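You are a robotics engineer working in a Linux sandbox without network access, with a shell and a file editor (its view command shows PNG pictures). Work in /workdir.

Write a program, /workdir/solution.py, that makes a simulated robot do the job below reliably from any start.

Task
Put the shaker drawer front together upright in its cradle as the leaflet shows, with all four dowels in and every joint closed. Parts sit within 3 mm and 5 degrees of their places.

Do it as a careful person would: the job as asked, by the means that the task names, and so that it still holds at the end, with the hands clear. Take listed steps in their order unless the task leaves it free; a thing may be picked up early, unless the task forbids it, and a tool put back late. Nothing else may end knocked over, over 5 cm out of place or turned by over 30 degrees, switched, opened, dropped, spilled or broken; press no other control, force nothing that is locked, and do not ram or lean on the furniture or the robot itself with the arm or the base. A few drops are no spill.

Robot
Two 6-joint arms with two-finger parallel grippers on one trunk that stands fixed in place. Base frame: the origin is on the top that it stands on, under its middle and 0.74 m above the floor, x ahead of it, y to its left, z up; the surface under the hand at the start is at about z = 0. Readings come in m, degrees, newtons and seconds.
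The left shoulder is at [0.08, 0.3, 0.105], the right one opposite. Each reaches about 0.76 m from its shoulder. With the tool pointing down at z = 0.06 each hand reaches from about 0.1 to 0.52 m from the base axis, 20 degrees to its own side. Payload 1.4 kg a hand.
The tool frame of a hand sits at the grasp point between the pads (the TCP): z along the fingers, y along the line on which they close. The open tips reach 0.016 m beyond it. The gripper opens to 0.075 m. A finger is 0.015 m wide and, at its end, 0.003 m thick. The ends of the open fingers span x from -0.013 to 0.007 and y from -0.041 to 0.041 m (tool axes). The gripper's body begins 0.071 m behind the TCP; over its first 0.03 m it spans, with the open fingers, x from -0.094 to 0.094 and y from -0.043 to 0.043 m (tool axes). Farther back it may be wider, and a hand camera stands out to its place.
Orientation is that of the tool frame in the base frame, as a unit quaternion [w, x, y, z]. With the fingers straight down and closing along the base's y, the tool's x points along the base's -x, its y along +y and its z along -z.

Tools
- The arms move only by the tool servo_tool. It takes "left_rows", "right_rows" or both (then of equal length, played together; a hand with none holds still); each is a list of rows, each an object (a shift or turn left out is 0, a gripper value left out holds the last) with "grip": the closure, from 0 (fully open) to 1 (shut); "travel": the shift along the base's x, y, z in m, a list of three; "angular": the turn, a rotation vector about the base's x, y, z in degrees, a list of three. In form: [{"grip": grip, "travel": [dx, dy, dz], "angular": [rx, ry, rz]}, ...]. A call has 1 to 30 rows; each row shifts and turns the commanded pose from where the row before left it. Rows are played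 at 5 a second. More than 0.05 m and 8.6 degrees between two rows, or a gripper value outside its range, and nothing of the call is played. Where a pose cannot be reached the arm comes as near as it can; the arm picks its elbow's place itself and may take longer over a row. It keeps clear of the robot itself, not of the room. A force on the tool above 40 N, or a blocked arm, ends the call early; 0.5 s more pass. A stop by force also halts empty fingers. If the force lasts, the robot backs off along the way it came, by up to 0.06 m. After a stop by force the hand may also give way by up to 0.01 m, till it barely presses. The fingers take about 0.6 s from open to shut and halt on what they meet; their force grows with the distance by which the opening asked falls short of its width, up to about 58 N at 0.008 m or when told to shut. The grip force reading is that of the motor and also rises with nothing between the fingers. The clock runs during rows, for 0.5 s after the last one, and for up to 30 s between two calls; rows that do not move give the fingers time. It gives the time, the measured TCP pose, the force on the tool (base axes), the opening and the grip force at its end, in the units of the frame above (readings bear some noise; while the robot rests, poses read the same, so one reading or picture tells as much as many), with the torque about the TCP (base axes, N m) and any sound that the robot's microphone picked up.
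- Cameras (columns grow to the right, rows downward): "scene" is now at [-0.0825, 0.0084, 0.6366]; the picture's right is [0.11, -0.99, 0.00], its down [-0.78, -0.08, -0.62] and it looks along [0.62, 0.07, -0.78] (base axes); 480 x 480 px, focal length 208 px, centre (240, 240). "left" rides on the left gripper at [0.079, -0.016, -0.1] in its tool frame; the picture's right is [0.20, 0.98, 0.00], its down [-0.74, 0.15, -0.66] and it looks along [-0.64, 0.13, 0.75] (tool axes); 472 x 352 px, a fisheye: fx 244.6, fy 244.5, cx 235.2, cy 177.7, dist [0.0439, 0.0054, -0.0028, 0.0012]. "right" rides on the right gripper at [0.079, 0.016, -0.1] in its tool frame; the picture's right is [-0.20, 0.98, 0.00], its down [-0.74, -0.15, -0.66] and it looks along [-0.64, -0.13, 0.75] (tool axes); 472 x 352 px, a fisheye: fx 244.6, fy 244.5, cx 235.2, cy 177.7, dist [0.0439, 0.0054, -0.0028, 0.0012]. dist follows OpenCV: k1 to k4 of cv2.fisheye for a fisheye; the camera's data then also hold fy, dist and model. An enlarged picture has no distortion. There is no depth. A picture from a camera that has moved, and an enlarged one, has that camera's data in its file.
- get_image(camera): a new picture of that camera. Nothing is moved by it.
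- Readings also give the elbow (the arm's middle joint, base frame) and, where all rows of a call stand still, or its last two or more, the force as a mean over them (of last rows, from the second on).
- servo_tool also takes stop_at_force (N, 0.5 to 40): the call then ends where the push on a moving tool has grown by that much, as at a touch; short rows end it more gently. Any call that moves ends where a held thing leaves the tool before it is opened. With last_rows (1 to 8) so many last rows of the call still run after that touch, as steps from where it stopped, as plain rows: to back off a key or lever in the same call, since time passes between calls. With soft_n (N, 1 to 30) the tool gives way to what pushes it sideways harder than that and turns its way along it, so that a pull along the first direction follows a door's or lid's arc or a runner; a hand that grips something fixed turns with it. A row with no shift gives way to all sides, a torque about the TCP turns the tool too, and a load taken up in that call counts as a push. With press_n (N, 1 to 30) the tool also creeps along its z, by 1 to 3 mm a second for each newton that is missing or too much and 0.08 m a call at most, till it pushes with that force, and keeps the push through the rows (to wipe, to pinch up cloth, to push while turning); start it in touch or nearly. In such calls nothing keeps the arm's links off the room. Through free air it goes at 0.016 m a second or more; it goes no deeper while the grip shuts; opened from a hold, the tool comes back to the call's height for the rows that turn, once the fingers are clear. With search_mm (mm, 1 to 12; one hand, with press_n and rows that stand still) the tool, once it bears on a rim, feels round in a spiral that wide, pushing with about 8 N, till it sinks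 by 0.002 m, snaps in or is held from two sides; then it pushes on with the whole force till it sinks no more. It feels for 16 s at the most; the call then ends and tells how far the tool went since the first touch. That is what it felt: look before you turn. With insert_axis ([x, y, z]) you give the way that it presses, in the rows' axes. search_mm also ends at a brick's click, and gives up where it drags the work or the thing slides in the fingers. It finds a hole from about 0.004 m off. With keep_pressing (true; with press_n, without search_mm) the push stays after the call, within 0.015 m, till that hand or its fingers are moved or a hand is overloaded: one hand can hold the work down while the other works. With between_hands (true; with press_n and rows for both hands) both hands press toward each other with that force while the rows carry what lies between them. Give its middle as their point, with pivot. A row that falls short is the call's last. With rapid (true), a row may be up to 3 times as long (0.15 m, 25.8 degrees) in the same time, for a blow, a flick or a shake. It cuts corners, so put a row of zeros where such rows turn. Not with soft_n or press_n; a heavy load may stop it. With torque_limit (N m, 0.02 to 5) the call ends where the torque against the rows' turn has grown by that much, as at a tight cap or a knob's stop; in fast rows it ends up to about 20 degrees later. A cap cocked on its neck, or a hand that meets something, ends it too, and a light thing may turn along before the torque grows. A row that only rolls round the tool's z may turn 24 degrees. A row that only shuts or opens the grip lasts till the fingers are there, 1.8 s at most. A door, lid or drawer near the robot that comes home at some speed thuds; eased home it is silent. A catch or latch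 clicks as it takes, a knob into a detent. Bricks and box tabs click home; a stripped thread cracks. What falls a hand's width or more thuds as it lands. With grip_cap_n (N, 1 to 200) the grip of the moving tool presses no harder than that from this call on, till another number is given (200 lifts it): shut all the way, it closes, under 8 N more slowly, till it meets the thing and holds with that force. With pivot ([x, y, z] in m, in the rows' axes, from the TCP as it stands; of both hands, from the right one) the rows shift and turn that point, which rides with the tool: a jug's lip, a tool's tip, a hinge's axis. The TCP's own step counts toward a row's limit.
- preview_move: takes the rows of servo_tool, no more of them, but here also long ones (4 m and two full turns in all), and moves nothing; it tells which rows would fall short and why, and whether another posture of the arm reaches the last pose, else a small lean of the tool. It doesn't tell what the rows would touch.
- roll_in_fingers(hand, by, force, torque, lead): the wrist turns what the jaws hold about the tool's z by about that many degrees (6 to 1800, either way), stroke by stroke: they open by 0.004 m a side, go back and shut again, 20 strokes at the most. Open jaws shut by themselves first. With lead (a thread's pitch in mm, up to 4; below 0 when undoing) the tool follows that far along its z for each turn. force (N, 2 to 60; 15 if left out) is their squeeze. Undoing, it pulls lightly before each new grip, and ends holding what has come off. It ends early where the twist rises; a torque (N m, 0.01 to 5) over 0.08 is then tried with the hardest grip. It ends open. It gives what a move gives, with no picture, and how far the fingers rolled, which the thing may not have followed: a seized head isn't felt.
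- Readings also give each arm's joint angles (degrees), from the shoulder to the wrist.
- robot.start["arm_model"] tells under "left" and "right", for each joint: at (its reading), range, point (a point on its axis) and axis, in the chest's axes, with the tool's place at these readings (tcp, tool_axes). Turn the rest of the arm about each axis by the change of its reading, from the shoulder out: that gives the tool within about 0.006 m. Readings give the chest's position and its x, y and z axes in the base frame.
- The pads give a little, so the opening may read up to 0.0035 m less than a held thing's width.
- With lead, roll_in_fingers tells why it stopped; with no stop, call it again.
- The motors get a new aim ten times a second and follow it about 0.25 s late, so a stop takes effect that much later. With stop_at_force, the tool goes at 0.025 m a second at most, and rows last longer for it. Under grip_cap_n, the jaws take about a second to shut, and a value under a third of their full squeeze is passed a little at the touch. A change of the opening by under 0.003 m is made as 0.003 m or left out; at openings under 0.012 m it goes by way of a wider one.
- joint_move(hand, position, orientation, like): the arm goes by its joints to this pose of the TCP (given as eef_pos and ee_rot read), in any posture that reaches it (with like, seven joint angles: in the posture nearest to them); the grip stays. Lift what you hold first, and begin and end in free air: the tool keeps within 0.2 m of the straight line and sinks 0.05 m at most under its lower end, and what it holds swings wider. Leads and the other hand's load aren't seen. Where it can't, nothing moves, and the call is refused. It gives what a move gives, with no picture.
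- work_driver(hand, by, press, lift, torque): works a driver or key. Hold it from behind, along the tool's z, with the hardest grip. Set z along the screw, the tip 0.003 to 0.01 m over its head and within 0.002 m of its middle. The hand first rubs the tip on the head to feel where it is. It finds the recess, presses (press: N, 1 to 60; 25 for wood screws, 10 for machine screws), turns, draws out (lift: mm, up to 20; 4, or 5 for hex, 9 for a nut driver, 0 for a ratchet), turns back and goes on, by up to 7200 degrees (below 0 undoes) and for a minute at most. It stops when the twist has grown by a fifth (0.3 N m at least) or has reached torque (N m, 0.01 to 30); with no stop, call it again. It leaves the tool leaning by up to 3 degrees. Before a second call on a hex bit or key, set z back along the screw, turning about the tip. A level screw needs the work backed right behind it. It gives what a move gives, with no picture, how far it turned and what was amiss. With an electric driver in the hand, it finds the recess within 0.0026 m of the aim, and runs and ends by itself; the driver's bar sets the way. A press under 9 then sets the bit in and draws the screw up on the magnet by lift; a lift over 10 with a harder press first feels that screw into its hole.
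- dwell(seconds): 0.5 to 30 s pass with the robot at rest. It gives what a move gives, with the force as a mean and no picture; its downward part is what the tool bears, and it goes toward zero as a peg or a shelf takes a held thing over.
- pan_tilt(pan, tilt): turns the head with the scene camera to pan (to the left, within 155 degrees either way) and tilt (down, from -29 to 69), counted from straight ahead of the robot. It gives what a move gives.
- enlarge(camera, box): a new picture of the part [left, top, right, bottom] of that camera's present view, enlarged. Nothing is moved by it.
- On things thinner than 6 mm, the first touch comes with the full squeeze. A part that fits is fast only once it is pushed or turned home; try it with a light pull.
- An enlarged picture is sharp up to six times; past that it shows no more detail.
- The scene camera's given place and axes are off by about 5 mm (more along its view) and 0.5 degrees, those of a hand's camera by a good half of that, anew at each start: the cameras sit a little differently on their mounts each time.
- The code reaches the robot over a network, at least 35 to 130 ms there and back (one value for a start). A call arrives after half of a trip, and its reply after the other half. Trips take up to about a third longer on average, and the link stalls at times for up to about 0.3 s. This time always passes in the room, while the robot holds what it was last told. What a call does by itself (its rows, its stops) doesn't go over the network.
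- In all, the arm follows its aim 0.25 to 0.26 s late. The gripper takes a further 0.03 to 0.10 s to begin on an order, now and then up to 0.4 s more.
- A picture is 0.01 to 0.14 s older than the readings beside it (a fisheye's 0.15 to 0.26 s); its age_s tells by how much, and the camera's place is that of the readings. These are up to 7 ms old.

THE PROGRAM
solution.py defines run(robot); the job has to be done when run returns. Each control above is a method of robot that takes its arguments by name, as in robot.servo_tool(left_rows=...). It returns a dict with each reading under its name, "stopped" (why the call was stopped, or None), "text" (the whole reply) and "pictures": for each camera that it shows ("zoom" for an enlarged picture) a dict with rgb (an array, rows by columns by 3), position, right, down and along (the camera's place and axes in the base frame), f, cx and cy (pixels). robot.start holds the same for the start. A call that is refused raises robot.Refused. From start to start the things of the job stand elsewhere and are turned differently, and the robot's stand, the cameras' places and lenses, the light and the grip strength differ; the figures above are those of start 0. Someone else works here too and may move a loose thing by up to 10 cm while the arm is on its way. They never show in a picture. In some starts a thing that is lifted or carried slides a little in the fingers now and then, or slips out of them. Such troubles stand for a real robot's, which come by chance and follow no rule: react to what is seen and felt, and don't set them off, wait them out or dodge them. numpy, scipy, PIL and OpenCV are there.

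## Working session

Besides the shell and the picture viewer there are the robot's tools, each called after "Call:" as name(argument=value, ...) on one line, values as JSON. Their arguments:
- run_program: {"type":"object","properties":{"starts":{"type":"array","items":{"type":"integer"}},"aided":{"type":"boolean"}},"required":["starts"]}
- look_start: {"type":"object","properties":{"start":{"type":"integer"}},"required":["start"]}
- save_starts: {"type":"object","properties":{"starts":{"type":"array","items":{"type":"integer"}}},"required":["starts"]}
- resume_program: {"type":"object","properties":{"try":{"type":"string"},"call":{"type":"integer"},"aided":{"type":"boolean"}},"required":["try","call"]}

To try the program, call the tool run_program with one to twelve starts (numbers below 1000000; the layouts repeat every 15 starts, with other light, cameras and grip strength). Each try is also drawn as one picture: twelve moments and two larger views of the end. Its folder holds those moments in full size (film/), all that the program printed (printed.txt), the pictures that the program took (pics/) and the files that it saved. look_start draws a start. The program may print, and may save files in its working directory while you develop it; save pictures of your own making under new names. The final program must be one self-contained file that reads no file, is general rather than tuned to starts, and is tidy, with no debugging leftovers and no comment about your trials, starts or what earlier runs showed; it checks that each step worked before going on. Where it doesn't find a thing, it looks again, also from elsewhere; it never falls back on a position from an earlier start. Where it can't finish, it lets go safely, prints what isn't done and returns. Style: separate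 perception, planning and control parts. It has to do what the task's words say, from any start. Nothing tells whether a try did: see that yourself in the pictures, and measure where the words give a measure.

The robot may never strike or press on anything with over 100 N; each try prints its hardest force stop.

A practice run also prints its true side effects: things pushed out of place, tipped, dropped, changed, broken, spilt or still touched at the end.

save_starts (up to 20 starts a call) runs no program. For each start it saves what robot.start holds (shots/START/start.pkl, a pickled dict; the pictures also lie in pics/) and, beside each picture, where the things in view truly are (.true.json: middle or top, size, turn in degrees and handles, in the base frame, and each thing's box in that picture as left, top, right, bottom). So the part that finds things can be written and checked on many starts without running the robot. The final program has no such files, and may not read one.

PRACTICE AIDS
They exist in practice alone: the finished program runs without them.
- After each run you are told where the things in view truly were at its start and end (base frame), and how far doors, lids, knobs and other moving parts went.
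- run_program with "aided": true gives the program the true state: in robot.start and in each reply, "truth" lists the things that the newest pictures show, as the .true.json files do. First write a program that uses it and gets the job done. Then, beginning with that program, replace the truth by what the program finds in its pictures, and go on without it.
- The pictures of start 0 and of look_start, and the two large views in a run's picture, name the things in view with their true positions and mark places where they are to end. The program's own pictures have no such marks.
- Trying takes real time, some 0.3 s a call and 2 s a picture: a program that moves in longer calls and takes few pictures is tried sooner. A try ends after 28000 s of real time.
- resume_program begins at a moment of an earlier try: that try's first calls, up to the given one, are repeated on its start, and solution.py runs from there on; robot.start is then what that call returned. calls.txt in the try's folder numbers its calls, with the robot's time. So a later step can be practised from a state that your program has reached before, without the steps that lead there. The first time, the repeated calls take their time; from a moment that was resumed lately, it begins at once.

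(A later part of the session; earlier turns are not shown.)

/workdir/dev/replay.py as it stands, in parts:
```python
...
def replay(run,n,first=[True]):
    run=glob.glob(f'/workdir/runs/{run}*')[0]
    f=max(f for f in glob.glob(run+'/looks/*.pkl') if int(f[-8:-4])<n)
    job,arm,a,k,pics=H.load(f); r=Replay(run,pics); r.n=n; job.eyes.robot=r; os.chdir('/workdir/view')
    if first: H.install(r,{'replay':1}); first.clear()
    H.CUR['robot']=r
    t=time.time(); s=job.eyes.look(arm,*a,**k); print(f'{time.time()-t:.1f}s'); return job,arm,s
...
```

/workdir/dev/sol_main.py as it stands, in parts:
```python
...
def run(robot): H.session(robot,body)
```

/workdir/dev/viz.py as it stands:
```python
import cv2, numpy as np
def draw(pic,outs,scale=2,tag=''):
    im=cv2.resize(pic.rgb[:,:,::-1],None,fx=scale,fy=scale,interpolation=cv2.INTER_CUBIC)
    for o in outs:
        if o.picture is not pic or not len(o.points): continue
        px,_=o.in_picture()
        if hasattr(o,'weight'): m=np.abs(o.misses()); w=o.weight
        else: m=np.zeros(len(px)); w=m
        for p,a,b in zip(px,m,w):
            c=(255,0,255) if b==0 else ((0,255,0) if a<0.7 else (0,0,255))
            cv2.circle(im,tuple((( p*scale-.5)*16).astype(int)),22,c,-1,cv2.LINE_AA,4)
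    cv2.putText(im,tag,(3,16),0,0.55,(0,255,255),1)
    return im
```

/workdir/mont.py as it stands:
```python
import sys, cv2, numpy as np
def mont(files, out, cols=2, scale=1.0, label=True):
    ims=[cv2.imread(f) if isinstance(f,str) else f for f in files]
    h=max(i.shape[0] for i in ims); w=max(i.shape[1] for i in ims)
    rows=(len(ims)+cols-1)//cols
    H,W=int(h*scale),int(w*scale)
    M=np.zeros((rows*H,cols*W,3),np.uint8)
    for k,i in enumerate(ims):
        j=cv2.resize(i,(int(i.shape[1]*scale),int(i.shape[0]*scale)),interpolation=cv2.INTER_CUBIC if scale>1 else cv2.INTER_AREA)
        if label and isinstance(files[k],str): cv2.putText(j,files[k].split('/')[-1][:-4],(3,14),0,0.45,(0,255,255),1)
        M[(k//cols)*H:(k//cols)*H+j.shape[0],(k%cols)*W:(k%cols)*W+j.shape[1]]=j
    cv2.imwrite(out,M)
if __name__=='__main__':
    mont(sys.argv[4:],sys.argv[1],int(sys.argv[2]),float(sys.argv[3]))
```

```bash
cd /workdir && cp -r src b5 && grep -v "fit tool\|fit |" runs/021_start30/printed.txt | cut -c1-170 | sed -n 1,400p | awk 'NR>150' | head -210
```

```text
steer [-0.  -0.1  4.4] h [118.7 103.3] lean [0.  7.6 0. ] F [2.2 1.4 1.5]
look [0.2 0.1 4.3] h [118.3 103.1] lean [ 0.1  7.5 -0. ] F [2.2 1.4 1.5]
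down [-1.9  1.2  1.8] h [117.8 100.7] lean [1.  8.5 0. ] F [1.7 1.5 3.1]
down [-6.6  4.5  2.2] h [121.4 101.2] lean [ 2.3 10.   0.3] F [2.3 2.1 3.8]
look [-0.5  3.8 -8.5] h [121.9 101.6] lean [ 2.4 10.1  0.4] F [2.3 2.1 3.8]
hop 1 0
steer [-4.8 -5.1 36.7] h [131.1 100.5] lean [ 0.4 15.3  1.2] F [0.1 1.  4.5]
steer [-0.6 -1.6 31.8] h [127.  100.3] lean [ 0.1 13.3  0.4] F [-2.  -2.3  2.6]
steer [-0.8  1.9 28.3] h [124.1 100.4] lean [ 1.  11.8  0.1] F [-3.3 -3.4  3.5]
steer [-2.2  1.2 22.8] h [119.4 100.5] lean [0.8 9.4 0.1] F [-2.5 -3.1  5.3]
steer [-3.1  0.2 19.3] h [116.3  99.7] lean [0.8 8.2 0.1] F [-1.9 -2.7  7.3]
steer [-3.6 -1.  14.1] h [111.7  98.6] lean [0.3 6.5 0.4] F [-1.5 -0.9  9.6]
steer [-6.  -1.3  9.1] h [106.9  96. ] lean [0.8 5.4 0.7] F [-0.7  1.6 10.5]
slid [ 2.8 -0.1 -0.2 -0.3 -3.3 -0.2]
look [-2.  -4.6  5.7] h [104.4 100. ] lean [0.8 2.2 0.8] F [-0.7  1.6 10.5]
steer [-2.  -4.6  5.7] h [104.4 100. ] lean [0.8 2.2 0.8] F [-0.7  1.6 10.5]
slid [ 0.2 -0.  -0.2 -0.  -0.3 -0. ]
look [-1.6 -4.5  5. ] h [103.9 100. ] lean [0.8 1.9 0.7] F [-0.7  1.6 10.5]
steer [-1.6 -4.5  5. ] h [103.9 100. ] lean [0.8 1.9 0.7] F [-0.7  1.6 10.5]
look [-1.5 -4.3  4.8] h [103.7  99.8] lean [0.7 1.9 0.7] F [-0.7  1.6 10.5]
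down [-0.3 -5.4 -1.2] h [ 98.2 100.2] lean [-0.2 -1.   1.3] F [-2.7 -3.4  7.6]
down [ 1.  -5.8 -3.2] h [ 96.5 101.5] lean [-0.2 -2.5  1.5] F [-3.4 -5.   6.8]
slid [-1.3 -0.1 -0.1 -0.1  2.7  0.4]
look [-1.2 -3.8  0.4] h [99.6 98.9] lean [-0.4  0.3  1.7] F [-3.4 -5.   6.8]
hop 1 1
steer [0.1 0.2 1.9] h [100.4  92.7] lean [ 0.1  3.8 -0.1] F [0.3 1.3 6. ]
look [-0.9 -2.9  0.8] h [99.5 91.9] lean [-0.1  3.7 -0.3] F [0.3 1.3 6. ]
steer [ 0.9 -0.5  1. ] h [99.6 91.6] lean [-0.4  4.  -0.2] F [-2.5 -2.2  1. ]
look [-0.4 -2.8  0.7] h [99.4 91.1] lean [-0.3  4.1 -0.2] F [-2.5 -2.2  1. ]
steer [2.1 0.2 1.8] h [100.5  92.6] lean [ 0.   3.9 -0.1] F [-2.1 -3.   0.9]
look [-0.5 -2.7  0.7] h [99.2 91.3] lean [ 0.1  3.9 -0.1] F [-2.1 -3.   0.9]
down [-1.6 -0.5  0.4] h [99.3 94.9] lean [ 0.3  2.1 -0.6] F [-0.2 -1.6  2.4]
down [-3.7  2.6  0.9] h [100.   98.7] lean [ 1.   0.6 -0.4] F [-0.1  0.3  3.2]
look [-1.2  1.9 -1.2] h [99.6 98.1] lean [ 1.2  0.7 -0.5] F [-0.1  0.3  3.2]
hop 1 2
steer [ 5.1 -2.2  1. ] h [100.6  89.4] lean [-1.3  5.6 -0.4] F [8.  5.9 5.5]
look [6.4 6.2 0.4] h [97.8 87.2] lean [-1.6  5.3 -0.6] F [8.  5.9 5.5]
steer [6.4 6.2 0.4] h [97.8 87.2] lean [-1.6  5.3 -0.6] F [8.  5.9 5.5]
look [6.4 6.2 0.1] h [97.6 87.1] lean [-1.5  5.2 -0.5] F [8.  5.9 5.5]
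steer [6.4 6.2 0.1] h [97.6 87.1] lean [-1.5  5.2 -0.5] F [8.  5.9 5.5]
look [6.5 6.2 0.1] h [97.6 87.1] lean [-1.5  5.2 -0.5] F [8.  5.9 5.5]
down [ 5.9  8.  -0.4] h [97.5 89.7] lean [-1.3  3.8 -0.6] F [-3.1 -1.6 -1.5]
down [ 5.1 10.5 -0.4] h [97.8 92.7] lean [-0.8  2.5 -0.6] F [-3.2 -2.7 -1.7]
look [ 6.2  6.4 -0.1] h [99.  93.8] lean [-0.9  2.6 -1. ] F [-3.2 -2.7 -1.7]
hop 1 3
steer [0.1 0.1 2.4] h [101.1  92.2] lean [-0.3  4.4  0.1] F [-3.3 -3.1 -2.6]
look [0.6 7.2 0.9] h [98.5 89.9] lean [-0.2  4.2 -0.1] F [-3.3 -3.1 -2.6]
steer [0.2 0.3 1.9] h [99.6 91. ] lean [ 0.3  4.2 -0.1] F [3.3 2.4 2.6]
look [-0.6  1.3  1.2] h [98.7 90. ] lean [0.3 4.3 0.1] F [3.3 2.4 2.6]
steer [0.6 0.4 3.3] h [100.8  92.3] lean [-0.1  4.2 -0.2] F [-1.6 -2.1 -2.3]
look [ 0.8 -1.8  2.3] h [100.   91.7] lean [-0.1  4.1 -0. ] F [-1.6 -2.1 -2.3]
down [-0.  -1.6 -0.8] h [97.4 93.8] lean [-0.1  1.8  0. ] F [-1.3 -1.3 -1.3]
down [-0.2 -1.2 -4.7] h [93.9 94.1] lean [-0.4 -0.1  0.1] F [-1.7 -3.4 -3.9]
look [ 1.5 -0.1 -6.6] h [92.  92.7] lean [-0.4 -0.4 -0.1] F [-1.7 -3.4 -3.9]
@461 entered
lower [ 1.5  0.2 53.1] h [61.6 63.9] lean [-0.9 -1.1 -0.1] F [2.9 2.4 1.7]
slid [ 0.3 -0.   0.8  0.  -0.4  0. ]
look [ 3.  -0.4 53.4] h [60.3 63.4] lean [-0.9 -1.6  0.3] F [2.9 2.4 1.7]
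lower [ 2.4 -1.2 24.3] h [31.5 34.1] lean [-1.2 -1.3 -0.2] F [2.6 2.5 0.5]
slid [ 0.1  0.  -0.5  0.1 -0.3 -0. ]
look [ 3.1 -0.5 23.4] h [30.  33.4] lean [-0.9 -1.7 -0. ] F [2.6 2.5 0.5]
lower [ 2.8 -0.6 -4.5] h [2.5 5.2] lean [-0.8 -1.3  0. ] F [2.9 2.5 0.7]
look [ 3.1 -0.4 -5.6] h [1.4 4. ] lean [-0.8 -1.3 -0.1] F [2.9 2.5 0.7]
push 3.0 [ 0.9 -1.3 -8.2] h [-0.3  0.4] lean [-0.6 -0.3  0.1] F [1.4 1.  3.2]
slid [-0.3 -0.  -0.2 -0.   0.6  0.1]
look [ 0.2 -0.2 -9. ] h [ 0.1 -1.5] lean [-0.7  0.8  0. ] F [1.4 1.  3.2]
eased [-0.2 -0.7 -8.7] h [-0.2 -0.6] lean [-0.7  0.2  0.1] F [-1.1 -2.5 -0.7]
left [-0.7 -0.4 -0.4 -0.6  0.2  0. ]
@483 second panel
== second panel right 3.29 [28. -0. 42.] 120 0.0058
groove False depth 0.025
shut 0.0051 [ 2.9 -1.3  1. ]
@497 picked
as held 3.4238416934951292 detour 5.873913118802621
slid [-1.3  0.   0.5  0.1 -0.3  0.1]
@501 over
slid [-0.1  0.1 -0.4 -0.1  0.  -0.1]
look [ 0.2 -1.5 16.1] h [115.7 132.6] lean [-0.5 -8.4 -0.1] F [2.8 1.2 0.8]
hop 0 0
steer [-0.6 -0.5 12.9] h [112.4 127.1] lean [ 0.1 -7.3  0.2] F [2.6 1.5 1.3]
steer [-0.3 -0.5  8.3] h [107.8 122.2] lean [ 0.3 -7.1 -0. ] F [1.5 0.5 0.5]
steer [ 0.1 -0.   3.9] h [103.4 118.2] lean [ 0.2 -7.3 -0. ] F [2.8 0.9 1.3]
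steer [ 0.1 -0.   3.9] h [103.4 118.2] lean [ 0.2 -7.3 -0. ] F [2.8 0.9 1.3]
look [-0.3 -0.2  3.6] h [103.2 117.9] lean [ 0.1 -7.3  0. ] F [2.8 0.9 1.3]
steer [ 0.8 -1.3  3.6] h [103.1 117.4] lean [ 0.1 -7.1 -0.1] F [2.2 0.5 1.7]
look [ 1.1 -0.7  3.5] h [103.  117.3] lean [ 0.1 -7.1 -0.1] F [2.2 0.5 1.7]
steer [-0.3  0.8  5.4] h [104.9 119.3] lean [ 0.2 -7.1  0.1] F [-0.5 -0.4  0.2]
look [0.3 1.4 5.4] h [104.9 119.5] lean [ 0.1 -7.2 -0.1] F [-0.5 -0.4  0.2]
down [-0.1  1.1 -9.3] h [ 90.3 105.4] lean [-0.2 -7.5 -0.1] F [2.1 0.9 2.7]
look [ 0.2  0.4 -9.2] h [ 90.3 105.4] lean [-0.3 -7.4 -0.1] F [2.1 0.9 2.7]
hop 1 0
steer [1.6 0.5 6.1] h [ 90.4 104.1] lean [-0.2 -6.8  0.2] F [2.8 0.8 1.1]
steer [-0.1  0.   3.4] h [ 93.5 102.1] lean [ 0.4 -4.3  0.1] F [2.5 0.4 0.1]
look [-0.4  0.9  3.3] h [ 93.1 101.9] lean [ 0.6 -4.3  0.3] F [2.5 0.4 0.1]
steer [ 0.  -0.3  3.6] h [ 93.8 102.2] lean [ 0.6 -4.2  0. ] F [-1.8  0.3 -1.9]
look [-0.1  0.1  3.5] h [ 93.9 102.2] lean [ 0.7 -4.1  0.1] F [-1.8  0.3 -1.9]
down [-0.3  1.2 -3.8] h [93.9 95.6] lean [ 0.6 -0.9 -0.2] F [1.6 1.6 0.3]
down [-0.5  1.7 -5. ] h [94.4 94.6] lean [ 0.5 -0.1 -0.3] F [0.8 1.4 0.6]
look [-0.9  0.6 -4.8] h [94.  94.6] lean [ 0.4 -0.3 -0.4] F [0.8 1.4 0.6]
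@550 entered
lower [ 0.8 -1.1 61.1] h [69.3 69.9] lean [-1.  -0.3 -0.5] F [2.6 1.3 1.1]
look [ 0.9 -0.5 61.5] h [69.7 70.5] lean [-0.7 -0.4 -0.4] F [2.6 1.3 1.1]
lower [ 0.6 -0.5 37.1] h [45.4 46. ] lean [-0.7 -0.3 -0.5] F [1.6 1.  0.8]
look [ 0.6 -0.3 37.2] h [45.6 46.2] lean [-0.7 -0.3 -0.4] F [1.6 1.  0.8]
lower [-0.1 -0.7 13.5] h [22.2 22.1] lean [-0.7  0.  -0.2] F [1.9 1.3 1. ]
look [ 0.6 -0.4 13.4] h [21.9 22.1] lean [-0.6 -0.1 -0.3] F [1.9 1.3 1. ]
push 3.0 [ 0.6 -0.3 -7.6] h [0.9 1.1] lean [-0.4 -0.1 -0.3] F [1.9 0.6 4.1]
slid [-0.4  0.1  0.   0.1 -0.3 -0.1]
look [ 0.1  0.1 -8.1] h [0.4 0.5] lean [-0.4 -0.1 -0.4] F [1.9 0.6 4.1]
eased [-0.1 -0.7 -8.1] h [0.7 0.3] lean [-0.3  0.2 -0.1] F [-2.  -0.2 -1.9]
left [-0.1 -1.   0.4 -0.1  0.4  0.2]
@572 first upper dowel
== first upper dowel left 3.23 [ 0.   0.  15.5] 130 0.0095
groove False depth 0.02
shut 0.008 [ 0.  -0.8  1. ]
@587 picked
as held 2.1992319875830986 detour 5.3745702543745555
@591 over
look [-2.3 -2.  16.7] h [35.4 35.4] lean [-1.1  0.3  0.2] F [ 0.8 -1.   0.7]
hop 0 0
steer [-1.  -0.1 12.2] h [30.9 30.9] lean [-0.2  0.3  0.4] F [1.5 0.5 1.6]
steer [-0.1  0.1  9.7] h [28.4 28.4] lean [0.  0.4 0. ] F [ 1.6 -0.9  0.4]
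steer [ 0.  -0.2  3.9] h [22.6 22.6] lean [-0.1  0.4  0.1] F [ 1.8 -0.4  1.1]
steer [ 0.  -0.2  3.9] h [22.6 22.6] lean [-0.1  0.4  0.1] F [ 1.8 -0.4  1.1]
look [-0.8  0.5  3.8] h [22.5 22.4] lean [-0.3  0.5  0.3] F [ 1.8 -0.4  1.1]
steer [-0.3 -0.3  3.8] h [22.4 22.4] lean [-0.1  0.1 -0.1] F [ 0.7 -0.6  0.3]
look [ 0.8 -0.4  3.5] h [22.1 22.1] lean [-0.3  0.  -0.3] F [ 0.7 -0.6  0.3]
steer [-0.5  0.7  3.9] h [22.5 22.5] lean [-0.  -0.3 -0. ] F [ 0.9 -1.1 -0.9]
look [-0.2  0.5  4. ] h [22.6 22.7] lean [-0.1 -0.4  0. ] F [ 0.9 -1.1 -0.9]
down [-0.2 -1.5 -5.2] h [13.4 13.4] lean [-0.4 -0.4 -0.1] F [ 0.9 -0.9  1.5]
@614 entered
push 13.0 [ -0.2  -6.8 -23.5] h [-4.9 -4.9] lean [-1.3  0.3 -0.4] F [ 0.7  0.6 12.5]
slid [ 0.   2.5  0.3 -0.2 -0.   0. ]
look [ -0.5  -1.  -20.8] h [-2.3 -2.3] lean [-1.2  0.   0.1] F [ 0.7  0.6 12.5]
eased [  0.   -0.5 -20.8] h [-2.2 -2.2] lean [ 0.1 -0.  -0.2] F [0.  0.6 0.1]
left [-0.5 -0.3 -2.2 -0.1  0.   0. ]
@625 second upper dowel
== second upper dowel right 1.34 [ 0.   0.  15.5] 150 0.0095
groove False depth 0.02
shut 0.008 [-0.5 -0.2  1.2]
@639 picked
as held 1.235894421475351 detour 4.3030106054453405
@643 over
look [-0.9 -0.2 15.5] h [34.3 34.4] lean [-0.6 -0.6  0.2] F [3.3 0.5 1.1]
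hop 0 0
steer [-1.1 -1.  11.7] h [30.6 30.6] lean [-0.4  0.1  0.4] F [1.4 1.7 1. ]
steer [-0.1  0.   8.8] h [27.7 27.7] lean [-0.3  0.1  0.3] F [1.2 0.1 1.5]
steer [-0.   0.4  3.1] h [22. 22.] lean [0.  0.4 0. ] F [ 0.6  0.2 -0.8]
look [-0.5  0.2  3.2] h [22.1 22.1] lean [0.  0.2 0.1] F [ 0.6  0.2 -0.8]
down [-0.2  0.1 -1.9] h [17. 17.] lean [ 0.1  0.1 -0. ] F [2.5 1.4 2.1]
down [-0.6 -0.1 -2.1] h [16.8 16.8] lean [ 0.4  0.4 -0. ] F [1.3 0.4 2.6]
look [-0.2  0.  -2. ] h [16.9 16.8] lean [0.5 0.3 0. ] F [1.3 0.4 2.6]
@660 entered
push 13.0 [  0.1  -1.6 -16.5] h [2.4 2.4] lean [-0.2 -0.  -0.1] F [ 0.8  1.4 11.8]
look [  0.1  -0.4 -17.1] h [1.7 1.7] lean [-0.4  0.  -0.2] F [ 0.8  1.4 11.8]
push 19.0 [ -0.4  -1.4 -18.5] h [0.3 0.2] lean [-0.3  0.   0.3] F [-1.6 -0.7 15.9]
look [  0.4  -0.9 -19.2] h [-0.4 -0.4] lean [-0.4  0.   0.1] F [-1.6 -0.7 15.9]
eased [ -0.2  -0.1 -20. ] h [-1.3 -1.3] lean [-0.2  0.1 -0. ] F [2.  0.2 1.1]
left [ 0.5 -0.3 -1.   0.2 -0.1 -0. ]
@674 top rail
== top rail right 3.84 [60. -0. -6.] 30 0.019
groove False depth 0.035
shut 0.0186 [0.6 0.  0.8]
@688 picked
as held 3.486024902511329 detour 8.412538358438008
@692 over
look [ 0.5 -2.2  5.4  0.5 -1.7  8.2] h [22.8 25.5] lean [-0.1  0.5 -0.1] F [ 0.6  0.7 -1.8]
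hop 0 0
steer [-0.  -0.4  6.4 -0.  -0.7  7.8] h [23.8 25.1] lean [0.1 0.2 0. ] F [ 0.6  2.2 -0.4]
steer [-0.3  0.2  3.4 -0.3  0.3  2.4] h [20.8 19.8] lean [ 0.2 -0.2 -0. ] F [ 1.5  2.5 -0.2]
slid [-0.1 -0.   0.3 -0.2 -0.  -0. ]
look [-0.6 -0.7  2.9 -0.6 -0.1  2.1] h [20.2 19.5] lean [ 0.  -0.1 -0.1] F [ 1.5  2.5 -0.2]
steer [-0.4  1.1  1.6 -0.4 -0.9  0.3] h [19.  17.7] lean [-0.2 -0.2  0.3] F [ 2.7  2.  -0.5]
look [ 0.2  1.8  1.1  0.2 -0.8  0.5] h [18.5 17.9] lean [-0.2 -0.1  0.5] F [ 2.7  2.  -0.5]
steer [ 0.5 -0.   2.5  0.5  0.2  2.4] h [19.9 19.8] lean [-0.2 -0.  -0. ] F [ 0.9  1.1 -0.4]
look [ 0.5  0.6  2.2  0.5 -0.   2.4] h [19.6 19.8] lean [-0.2  0.   0.1] F [ 0.9  1.1 -0.4]
down [-1.9  1.3  0.9 -1.9  0.9 -2.9] h [18.3 14.5] lean [ 0.4 -0.7  0.1] F [1.6 1.7 0.7]
down [-3.2  0.9  1.2 -3.3  1.3 -6.1] h [18.5 11.3] lean [ 0.5 -1.3 -0.1] F [0.8 0.5 0. ]
slid [ 0.2 -0.1  0.4 -0.1 -0.1 -0. ]
look [-2.8  1.4  0.8 -2.9  1.5 -6.5] h [18.1 10.9] lean [ 0.5 -1.3 -0. ] F [0.8 0.5 0. ]
hop 0 1
steer [ 0.3 -0.3  7.7  0.3 -0.8  7.7] h [25.1 25.1] lean [-0.3  0.   0.1] F [-0.8 -1.1 -2.6]
steer [ 0.1 -0.   7.1  0.1 -0.5  7.1] h [24.5 24.5] lean [-0.3  0.   0.1] F [ 1.2  0.8 -0.7]
steer [-0.2  0.1  2.8 -0.2  0.3  4.1] h [20.2 21.5] lean [-0.3  0.2 -0. ] F [2.7 1.4 0. ]
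look [0.3 0.4 1.7 0.3 0.1 4.1] h [19.1 21.4] lean [-0.4  0.4  0. ] F [2.7 1.4 0. ]
down [ 1.4 -0.3 -7.7  1.4 -0.3 -5.7] h [ 9.7 11.6] lean [-0.5  0.3 -0. ] F [ 3.8  2.2 -0.2]
@743 entered
push 3.0 [ -1.2  -1.7 -10.   -1.2   0.3 -15. ] h [7.4 2.4] lean [ 0.4 -0.9 -0.3] F [2.1 1.3 2.1]
look [ -0.8  -0.7 -10.9  -0.9   0.5 -15. ] h [6.4 2.4] lean [ 0.3 -0.7 -0.2] F [2.1 1.3 2.1]
rock [ -0.9  -1.3 -10.4  -1.   -1.2 -16.6] h [6.9 0.9] lean [ 0.1 -1.1 -0. ] F [1.3 1.4 1.4]
look [ -0.6  -0.8 -10.9  -0.7  -0.7 -16.7] h [6.4 0.7] lean [ 0.1 -1.  -0. ] F [1.3 1.4 1.4]
push 7.0 [ -0.8  -1.6 -10.8  -0.9  -0.8 -16.2] h [6.5 1.2] lean [ 0.1 -0.9 -0.1] F [-1.  -0.7  3.1]
slid [-0.  -0.   0.3 -0.1 -0.1 -0.1]
look [ -0.3  -1.1 -10.9  -0.4  -0.7 -17. ] h [6.4 0.5] lean [ 0.  -1.  -0.1] F [-1.  -0.7  3.1]
rock [ -0.3  -0.6 -11.8  -0.3  -0.4 -16.5] h [5.5 1. ] lean [ 0.3 -0.8 -0. ] F [-0.7 -0.9  4. ]
look [ -0.3  -0.6 -11.4  -0.4  -0.7 -16.8] h [5.9 0.7] lean [ 0.2 -0.9  0. ] F [-0.7 -0.9  4. ]
push 12.0 [ -0.6  -0.4 -10.9  -0.6  -0.1 -16.5] h [6.4 0.9] lean [ 0.1 -1.  -0.1] F [-0.6  0.5  9.1]
look [ -0.7  -0.6 -11.5  -0.8  -0.5 -16.8] h [5.8 0.6] lean [ 0.  -0.9 -0. ] F [-0.6  0.5  9.1]
rock [ -1.4  -2.2 -12.9  -1.4  -0.9 -17.3] h [4.4 0.1] lean [-0.1 -0.8 -0.2] F [1.3 1.1 9.3]
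slid [ 0.9  0.2 -0.2  0.   0.3 -0.2]
look [ -0.7  -2.6 -13.   -0.7  -0.6 -16.6] h [4.3 0.8] lean [-0.2 -0.6 -0.3] F [1.3 1.1 9.3]
push 18.0 [  0.1  -2.9 -13.    0.1  -1.2 -16.1] h [4.3 1.3] lean [-0.1 -0.5 -0.3] F [-0.5 -1.8 13.4]
look [ -0.5  -1.6 -13.2  -0.6  -0.4 -16.9] h [4.2 0.5] lean [ 0.  -0.6 -0.2] F [-0.5 -1.8 13.4]
 ~~~~~~^^^^^^
  File "/workdir/src/i_job.py", line 325, in do
    self.place(slot)
    ~~~~~~~~~~^^^^^^
  File "/workdir/src/i_job.py", line 307, in place
    self.finish(arm, slot, fitting)
    ~~~~~~~~~~~^^^^^^^^^^^^^^^^^^^^
```

```bash
cd /workdir && cat dev/replay.py dev/rp.py dev/sub.py dev/munt.py dev/feas5.py; ls runs/021_start30 | head -80
```

```text
"""python replay.py RUN CALL: repeats a look offline; overlay in view/fits"""
import harness as H, sys, glob, json, cv2, os, time
from i_job import *
class Replay:
    def __init__(s,run,k):
        fs=[f for f in sorted(glob.glob(run+'/pics/*.png'),key=lambda f:int(os.path.basename(f).split('_')[0])) if not os.path.basename(f).startswith('000')]
        s.fs=fs[k:]; s.n=0; s.pics=0
    def nxt(s):
        f=s.fs.pop(0); d=json.load(open(f[:-3]+'json')); d['rgb']=cv2.imread(f)[...,::-1].copy(); return d
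    def get_image(s,camera): return {'pictures':{camera:s.nxt()}}
    def enlarge(s,camera,box): return {'pictures':{'zoom':s.nxt()}}
def replay(run,n,first=[True]):
    run=glob.glob(f'/workdir/runs/{run}*')[0]
    f=max(f for f in glob.glob(run+'/looks/*.pkl') if int(f[-8:-4])<n)
    job,arm,a,k,pics=H.load(f); r=Replay(run,pics); r.n=n; job.eyes.robot=r; os.chdir('/workdir/view')
    if first: H.install(r,{'replay':1}); first.clear()
    H.CUR['robot']=r
    t=time.time(); s=job.eyes.look(arm,*a,**k); print(f'{time.time()-t:.1f}s'); return job,arm,s
if __name__=='__main__':
    for n in sys.argv[2:]: replay(sys.argv[1],int(n))
import harness as H, sys, replay as R, d_world as W
from i_job import *
of=W.Sighting.fit; otp=W.Sighting.try_poses
name=sys.argv[3]
def show(s,tag):
    for t in s.things:
        if t.name==name and (t.slot or isinstance(t.support,Arm)):
            print(tag,step_between(t.slot.nominal,t.frame.base and inverse(t.frame.base.T)@t.T)/np.repeat([MM,DEG],3) if t.slot else step_between(t.frame.relative,inverse(t.frame.base.T)@t.T)/np.repeat([MM,DEG],3),[tuple(np.round(s.last.support(t,p),2)) for p in s.pictures])
def fit(s,b,r): of(s,b,r); show(s,f'fit{r}')
def tp(s,t,*a,**k): r=otp(s,t,*a,**k); print('try',t.name,r); return r
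W.Sighting.fit=fit; W.Sighting.try_poses=tp
R.replay(sys.argv[1],int(sys.argv[2]))
def sub(f,*pairs):
    f='/workdir/'+f; s=open(f).read()
    for a,b in pairs:
        assert s.count(a)==1,(f,s.count(a),a); s=s.replace(a,b)
    open(f,'w').write(s)
import harness as H, sys, glob
from i_job import *
run=glob.glob(f'/workdir/runs/{sys.argv[1]}')[0]; lo,hi=int(sys.argv[2]),int(sys.argv[3])
for f in sorted(glob.glob(run+'/looks/*.pkl')):
    n=int(f[-8:-4])
    if lo<=n<=hi:
        job,arm,a,k,_=H.load(f); w=job.world; w.things(); s=f'{n}'
        for i in map(int,sys.argv[4:]):
            sl=job.slots[i]; p=sl.part or (arm.held if arm.held and arm.held.shape is sl.shape else None)
            if p: s+=f'  {sl.name[-5:]} '+str(step_between(w.cradle.T@sl.nominal,p.T)/np.repeat([MM,DEG],3))
        print(s)
import os; os.environ['OMP_NUM_THREADS']='1'; os.environ['OPENBLAS_NUM_THREADS']='1'
import harness as H, sys, time
from i_job import *
from feas3 import put, th
def nm(g): return f'(x{g.T[0,3]*1000:.0f} z{g.T[2,3]*1000:.0f} θ{th(g)})'
for S in sys.argv[1:]:
    job=H.migrate(H.load(f'jobs/{S}.pkl')); w=job.world; P=job.planner; t=time.time(); s=f'L{S}:'
    for k,slot in enumerate(job.slots):
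        pr=P.prospects(slot)
        if slot.shape is PANEL:
            h=w.holders[1]; T=P.better_place(h,h.home,[pr]+([P.prospects(job.slots[7])] if k==6 else []))
            if T is not None:
                s+=f' SLIDE{np.round((T[:2,3]-h.T[:2,3])/MM)} {(heading(T)-heading(h.T))/DEG:.0f}°'
                s+=' '+''.join('ok' if P.repick(p,T@p.frame.relative,[h,*w.contents(h)]) else '-' for p in w.contents(h)); h.frame.move_to(T)
        o=P.pick(slot,pr)
        if o is None: s+=f' | {slot.name} NONE'; put(job,slot,P.loose_parts(slot.shape)[0]); continue
        cost,arm,part,g=o; s+=f' | {arm.hand[0]}{cost:.1f}'
        q0=arm.tool.q; sup=(part.frame,part.support); part.ride_on(arm); part.frame.relative=inverse(g.T); arm.held=part; arm.opening=g.width
        for _ in range(3):
            c=P.place_costs(arm,slot,[arm.grasp(GRASPS[slot.shape])])[0][0]
            if c<pr[arm][1]+1.5: break
            tk=P.other(arm); t1=time.time(); m=P.meeting(arm,P.onward(pr[tk],GRASPS[slot.shape]))
            if m is None: s+=' NOMEET'; break
            p=(arm.chain.forward(m[0])@part.frame.relative)[:3,3]
            s+=f' →{tk.hand[0]}@{np.round(p/MM).astype(int)}'; arm.held=None; arm.opening=0.075; arm=tk; g=m[1]; part.ride_on(arm); part.frame.relative=inverse(g.T); arm.held=part; arm.opening=g.width
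        if slot.shape is PANEL or c>4: s+=f' {c:.1f}{nm(g)}'
        arm.held=None; arm.opening=0.075; put(job,slot,part)
    print(s,f'{time.time()-t:.0f}s',flush=True)
calls.txt
film
film.png
fits
log.pkl
looks
pics
printed.txt
solution.py
state_111.pkl
state_121.pkl
state_135.pkl
state_139.pkl
state_153.pkl
state_164.pkl
state_178.pkl
state_182.pkl
state_193.pkl
state_203.pkl
state_217.pkl
state_221.pkl
state_23.pkl
state_244.pkl
state_254.pkl
state_269.pkl
state_273.pkl
state_28.pkl
state_292.pkl
state_302.pkl
state_319.pkl
state_333.pkl
state_336.pkl
state_461.pkl
state_483.pkl
state_497.pkl
state_501.pkl
state_550.pkl
state_56.pkl
state_572.pkl
state_587.pkl
state_591.pkl
state_614.pkl
state_625.pkl
state_639.pkl
state_643.pkl
state_660.pkl
state_674.pkl
state_68.pkl
state_688.pkl
state_692.pkl
state_743.pkl
state_784.pkl
state_84.pkl
state_88.pkl
state_9.pkl
```

```bash
cd /workdir && for s in 17 19 20 24 28 30; do echo "== $s"; tail -2 runs/021_start$s/calls.txt | cut -c1-200; grep "s real" runs/021_start$s/printed.txt; ls runs/021_start$s/pics/*.png | wc -l;  ls runs/021_start$s/looks | wc -l; done; for s in 17 20 24 28; do echo "== $s"; awk '/first upper dowel/{p=1} p' runs/021_start$s/printed.txt | grep "==\|push\|left \[\|rock" | cut -c1-150; done
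```

```text
== 17
709 1173.2 s enlarge
710 1173.3 s enlarge
2399 s real
343
131
== 19
873 1510.6 s enlarge
874 1510.8 s enlarge
3373 s real
427
156
== 20
771 1281.4 s enlarge
772 1281.5 s enlarge
2742 s real
370
137
== 24
801 1311.7 s enlarge
802 1311.8 s enlarge
2793 s real
390
144
== 28
699 1191.4 s enlarge
700 1191.5 s enlarge
2551 s real
352
132
== 30
783 1285.2 s enlarge
784 1285.3 s enlarge
2884 s real
391
141
== 17
== first upper dowel left 1.98 [ 0.   0.  15.5] 135 0.0095
push 13.0 [  1.3  -2.6 -16.5] h [2.4 2.5] lean [ 0.3 -0.3 -0. ] F [-1.3  0.6 14.5]
push 19.0 [  0.4  -0.9 -18. ] h [0.8 0.8] lean [ 0.1 -0.1  0. ] F [-1.5  0.5 17.7]
push 26.0 [ -0.1  -1.4 -18.1] h [0.7 0.7] lean [0.3 0.2 0.3] F [-2.8 -0.7 25. ]
push 33.0 [ -1.   -0.4 -16.5] h [2.4 2.4] lean [0.6 0.1 0.5] F [-1.8 -0.7 32.9]
left [-0.3  1.3  2.5  3.3 -0.6 -0.9]
== second upper dowel right 1.24 [ 0.   0.  15.5] 150 0.0095
push 13.0 [ -0.3  -0.6 -16.4] h [2.9 2.9] lean [0.6 0.2 0.2] F [-1.3 -0.7 12.5]
push 19.0 [ -0.2  -1.4 -18.5] h [0.8 0.7] lean [0.4 0.  0.5] F [ 0.3  0.8 18. ]
push 26.0 [  0.3  -1.1 -23.5] h [-4.4 -4.3] lean [-0.2 -0.4  0.7] F [-0.5 -0.3 22.8]
left [ 1.2 -0.5 -0.9  2.2  0.7  1.5]
== top rail right 1.43 [ 0.  0. -6.] 30 0.019
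push 3.0 [ -0.4  -0.4 -16.6  -0.4  -0.7 -18.5] h [3.2 1.3] lean [ 0.2 -0.3  0. ] F [1.3 1.  2.3]
push 7.0 [ -0.3   0.2 -16.5  -0.3   0.  -18.8] h [3.3 1. ] lean [ 0.2 -0.4  0. ] F [-1.3 -1.   4.8]
push 12.0 [  0.1  -0.5 -18.1   0.1  -0.7 -18.8] h [1.7 1. ] lean [ 0.1 -0.1  0.1] F [ 0.9  0.4 11.5]
left [ 0.4  0.3 -0.5 -0.1 -0.   0.3]
== 20
== first upper dowel left 2.58 [ 0.   0.  15.5] 125 0.0095
push 13.0 [ -2.9   1.4 -15.8] h [2.9 2.9] lean [0.3 0.5 0.9] F [ 0.1  0.9 14.9]
push 19.0 [  0.1  -0.8 -16.8] h [1.8 1.8] lean [-0.3 -0.2  0.4] F [-1.  -0.3 17.4]
push 26.0 [ -0.7  -0.8 -19.1] h [-0.5 -0.5] lean [-0.7 -0.3  0.7] F [ 0.1 -1.  24.7]
push 33.0 [ -0.5   1.  -15.5] h [3. 3.] lean [ 0.3 -0.1  0.8] F [-1.5 -0.6 31.9]
left [-0.8  0.6  3.7  0.7 -0.6  0.4]
== second upper dowel right 1.29 [ 0.   0.  15.5] 155 0.0095
push 13.0 [  0.3   0.7 -13.6] h [5.5 5.4] lean [0.6 0.4 0. ] F [ 0.   1.2 15.6]
push 19.0 [  0.7  -1.8 -15.7] h [3.4 3.4] lean [-0.1  0.2  0. ] F [-1.2  0.  20.4]
push 26.0 [ -1.5  -0.7 -18. ] h [1.2 1.1] lean [0.2 0.2 0.2] F [-1.5 -1.  24.9]
push 33.0 [ -0.2   0.6 -14.2] h [4.8 4.7] lean [ 0.7  0.6 -0. ] F [-4.2 -2.7 32.6]
left [ 0.3 -0.7  4.   0.7  2.4 -1.5]
== top rail left 3.48 [-20.  -0.  -6.] 30 0.019
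push 3.0 [ -0.5   0.2 -19.6  -0.5  -0.1 -18.7] h [3.3 4.2] lean [0.5 0.2 0. ] F [ 1.9 -1.7  5.2]
rock [  0.5  -0.2 -20.3   0.5  -1.2 -17.7] h [2.7 5.2] lean [0.3 0.4 0.2] F [1.3 0.4 3.4]
push 7.0 [ -1.3   0.5 -17.6  -1.3   0.6 -19.2] h [5.3 3.7] lean [ 0.9 -0.3 -0. ] F [-0.2 -2.   6.8]
rock [  0.4   1.1 -21.2   0.4  -1.5 -18.7] h [1.8 4.2] lean [0.1 0.4 0.4] F [-3.8  1.   2.4]
push 12.0 [ -1.3   0.5 -18.3  -1.3   0.3 -19.5] h [4.6 3.5] lean [ 0.6 -0.2  0. ] F [ 0.8 -0.4 12.9]
rock [  0.4  -0.4 -22.4   0.4  -1.3 -19.4] h [0.6 3.5] lean [0.1 0.5 0.1] F [ 0.9  0.4 11.2]
push 18.0 [ -1.2  -0.5 -19.9  -1.2  -0.9 -20.4] h [3.  2.5] lean [ 0.5 -0.1  0.1] F [-2.9 -0.3 15.8]
left [-0.4 -0.2 -1.3 -0.2 -0.5  0. ]
== 24
== first upper dowel left 2.24 [ 0.   0.  15.5] 130 0.0095
push 13.0 [ -1.9  -0.4 -19. ] h [-0.1 -0.2] lean [-0.2  1.   0.1] F [ 0.2 -0.5 12.4]
left [ 0.3  0.3 -0.8  0.6 -0.2 -0.3]
== second upper dowel right 1.37 [ 0.   0.  15.5] 155 0.0095
push 13.0 [ -1.7  -0.5 -12.2] h [7.1 7. ] lean [0.5 0.7 0.1] F [-1.  -0.3 16. ]
push 19.0 [ -0.4  -1.9 -14.3] h [4.9 4.9] lean [0.  0.6 0.1] F [-0.9 -1.2 20.3]
push 26.0 [ -1.3  -0.5 -16.1] h [3.1 3. ] lean [-0.1  0.8  0. ] F [-0.9 -2.  26.8]
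push 33.0 [ -1.2  -0.1 -12.5] h [6.7 6.5] lean [0.5 1.2 0. ] F [-1.  -1.2 34. ]
left [ 0.9 -0.3  5.5  0.5  2.6  2.4]
== top rail left 2.77 [ 0. -0. -6.] 30 0.019
push 3.0 [  0.6   0.5 -20.2   0.6   1.  -16.8] h [0.9 4.2] lean [ 0.5  0.6 -0.1] F [0.1 0.2 2.5]
rock [  0.1   0.4 -20.1   0.1  -0.8 -16.6] h [1.  4.4] lean [-0.   0.6  0.2] F [-5.3  2.2 -3.1]
push 7.0 [  0.4   0.2 -19.7   0.4  -0.7 -15.9] h [1.4 5.2] lean [0.1 0.7 0.2] F [ 2.7 -1.3  7.4]
rock [ -0.    0.2 -20.2  -0.1   0.  -17.1] h [0.9 4. ] lean [0.1 0.5 0. ] F [ 0.9 -0.7  6.8]
push 12.0 [  0.4  -0.1 -19.7   0.4  -0.3 -17.1] h [1.4 3.9] lean [0.1 0.4 0. ] F [-2.1  1.   7.8]
push 18.0 [ -0.2  -1.1 -19.9  -0.2  -1.  -17.2] h [1.2 3.9] lean [ 0.   0.5 -0. ] F [-2.3  1.6 15. ]
left [ 0.9 -0.1 -2.3 -0.1  0.3 -0. ]
== 28
== first upper dowel left 1.73 [ 0.   0.  15.5] 145 0.0095
push 13.0 [ -1.4  -0.3 -15. ] h [3.8 3.8] lean [ 0.8 -0.   0.1] F [ 0.3 -0.3 15.9]
push 19.0 [ -0.4  -1.  -16.1] h [2.6 2.7] lean [ 0.6 -0.4  0.4] F [-1.4  1.7 19.7]
push 26.0 [ -0.6   1.6 -13.3] h [5.5 5.5] lean [ 1.2 -0.4  0.5] F [-3.2 -0.4 26.3]
push 33.0 [ -0.6   1.5 -12.9] h [5.8 5.9] lean [ 1.5 -0.5  0.6] F [-3.2 -0.7 33.8]
left [ 0.1  3.3 -2.9  5.4  0.1 -1.9]
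== second upper dowel right 1.34 [ 0.   0.  15.5] 150 0.0095
push 13.0 [ -0.5   1.3 -14.6] h [4.6 4.6] lean [0.8 0.3 0.1] F [-0.1  0.4 14.7]
push 19.0 [ -0.6   0.8 -16.5] h [2.8 2.7] lean [ 0.4  0.1 -0.1] F [-1.3 -1.1 19.6]
push 26.0 [  0.9  -1.5 -19.6] h [-0.3 -0.2] lean [-0.2 -0.2  0.1] F [-2.  -0.5 24.3]
push 33.0 [ -0.6   1.2 -16. ] h [3.4 3.3] lean [0.4 0.4 0. ] F [-3.7 -0.5 31.9]
left [1.4 0.6 1.8 2.6 0.8 1.9]
== top rail left 0.62 [ 0. -0. -6.] 30 0.019
push 3.0 [ -0.5  -0.5 -13.   -0.5   0.6 -11. ] h [5.7 7.7] lean [ 0.5  0.4 -0.2] F [ 1.3 -0.5  4.3]
rock [ -0.9  -0.2 -15.5  -0.9  -0.2 -15. ] h [3.2 3.7] lean [ 0.2  0.1 -0. ] F [-1.7  0.7 -0.8]
push 7.0 [ -1.3  -0.5 -13.3  -1.3  -0.1 -16.5] h [5.3 2.2] lean [ 0.6 -0.5 -0.1] F [ 1.7 -2.   7.4]
rock [ -0.9  -1.  -16.2  -0.9  -0.1 -15.8] h [2.4 2.9] lean [ 0.   0.1 -0.2] F [0.1 0.3 7.6]
push 12.0 [ -1.8  -0.4 -14.2  -1.8   0.3 -17.1] h [4.4 1.6] lean [ 0.5 -0.5 -0.1] F [-0.8  0.3 10.3]
rock [ -0.9  -0.8 -17.6  -0.9  -1.5 -16.2] h [1.1 2.5] lean [0.  0.2 0.1] F [-1.   0.   9.1]
push 18.0 [ -1.5  -0.7 -16.1  -1.5  -0.8 -17.6] h [2.5 1.1] lean [-0.1 -0.3  0. ] F [-0.7  0.1 15.3]
left [-0.3  0.3 -1.8 -0.1 -0.5 -0.1]
```

```bash
cd /workdir/dev && cat > prof.py <<'E'
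import harness as H, sys, replay as R, cProfile, pstats
def go():
    for n in sys.argv[2:]: R.replay(sys.argv[1],int(n))
cProfile.run('go()','/tmp/p.out'); pstats.Stats('/tmp/p.out').sort_stats('cumtime').print_stats(28)
E
python prof.py 021_start30 505 560 700 2>&1 | cut -c1-170
```

```text
slid [-0.1  0.1 -0.4 -0.1  0.  -0.1]
  [505] fit tool 1.2mm 0.12° ?stile | lea:0.99/88 cra:0.99/78 rai:0.90/60 sti:0.93/26 mun:0.91/57 pan*:0.84/181
5.3s
  [560] fit tool 0.4mm 0.15° | cra:0.93/226 rai:0.95/40 sti:0.96/24 mun:0.73/84 sti:0.70/98 pan*:0.93/45
3.0s
  [700] fit tool 1.4mm 0.21° ?panel | lea:0.57/27 cra:0.89/93 sti:0.96/24 rai:0.84/44 rai*:0.60/144 sti:0.97/33 pan:0.98/41 sti:0.71/40
4.4s
Wed Dec 30 09:46:46 2026    /tmp/p.out

         3421594 function calls (3366847 primitive calls) in 12.753 seconds

   Ordered by: cumulative time
   List reduced from 484 to 28 due to restriction <28>

   ncalls  tottime  percall  cumtime  percall filename:lineno(function)
        1    0.000    0.000   12.753   12.753 {built-in method builtins.exec}
        1    0.000    0.000   12.753   12.753 <string>:1(<module>)
        1    0.003    0.003   12.753   12.753 /workdir/dev/prof.py:2(go)
        3    0.001    0.000   12.750    4.250 /workdir/dev/replay.py:12(replay)
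        3    0.001    0.000   12.670    4.223 /workdir/src/h_eyes.py:92(look)
       28    0.012    0.000   10.841    0.387 /workdir/src/b_edges.py:288(run)
       12    0.002    0.000    8.891    0.741 /workdir/src/d_world.py:196(fit)
      934    0.209    0.000    7.959    0.009 /workdir/src/b_edges.py:128(__init__)
      979    0.014    0.000    7.652    0.008 /workdir/src/b_edges.py:290(<genexpr>)
      908    3.107    0.003    6.203    0.007 /workdir/src/b_edges.py:100(cast)
        4    0.008    0.002    2.917    0.729 /workdir/src/d_world.py:229(search_near)
        3    0.000    0.000    2.736    0.912 /workdir/src/d_world.py:247(settle)
      255    0.219    0.001    2.377    0.009 /workdir/src/b_edges.py:306(_improve)
    97058    2.128    0.000    2.128    0.000 {method 'reduce' of 'numpy.ufunc' objects}
        4    0.001    0.000    2.070    0.518 /workdir/src/d_world.py:212(try_poses)
      721    0.009    0.000    0.971    0.001 {built-in method builtins.sum}
     2079    0.100    0.000    0.966    0.000 /workdir/src/b_edges.py:236(slopes)
    21784    0.020    0.000    0.854    0.000 {method 'max' of 'numpy.ndarray' objects}
    21479    0.019    0.000    0.837    0.000 {method 'min' of 'numpy.ndarray' objects}
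      693    0.155    0.000    0.800    0.001 /workdir/src/b_edges.py:193(match)
       45    0.003    0.000    0.704    0.016 /workdir/src/d_world.py:243(<genexpr>)
       33    0.045    0.001    0.701    0.021 /workdir/src/b_edges.py:221(merits)
    14900    0.289    0.000    0.694    0.000 /workdir/src/b_edges.py:58(pixels)
    45967    0.300    0.000    0.651    0.000 /workdir/src/a_geometry.py:61(inverse)
      934    0.329    0.000    0.606    0.001 /workdir/src/b_edges.py:163(_spread)
```

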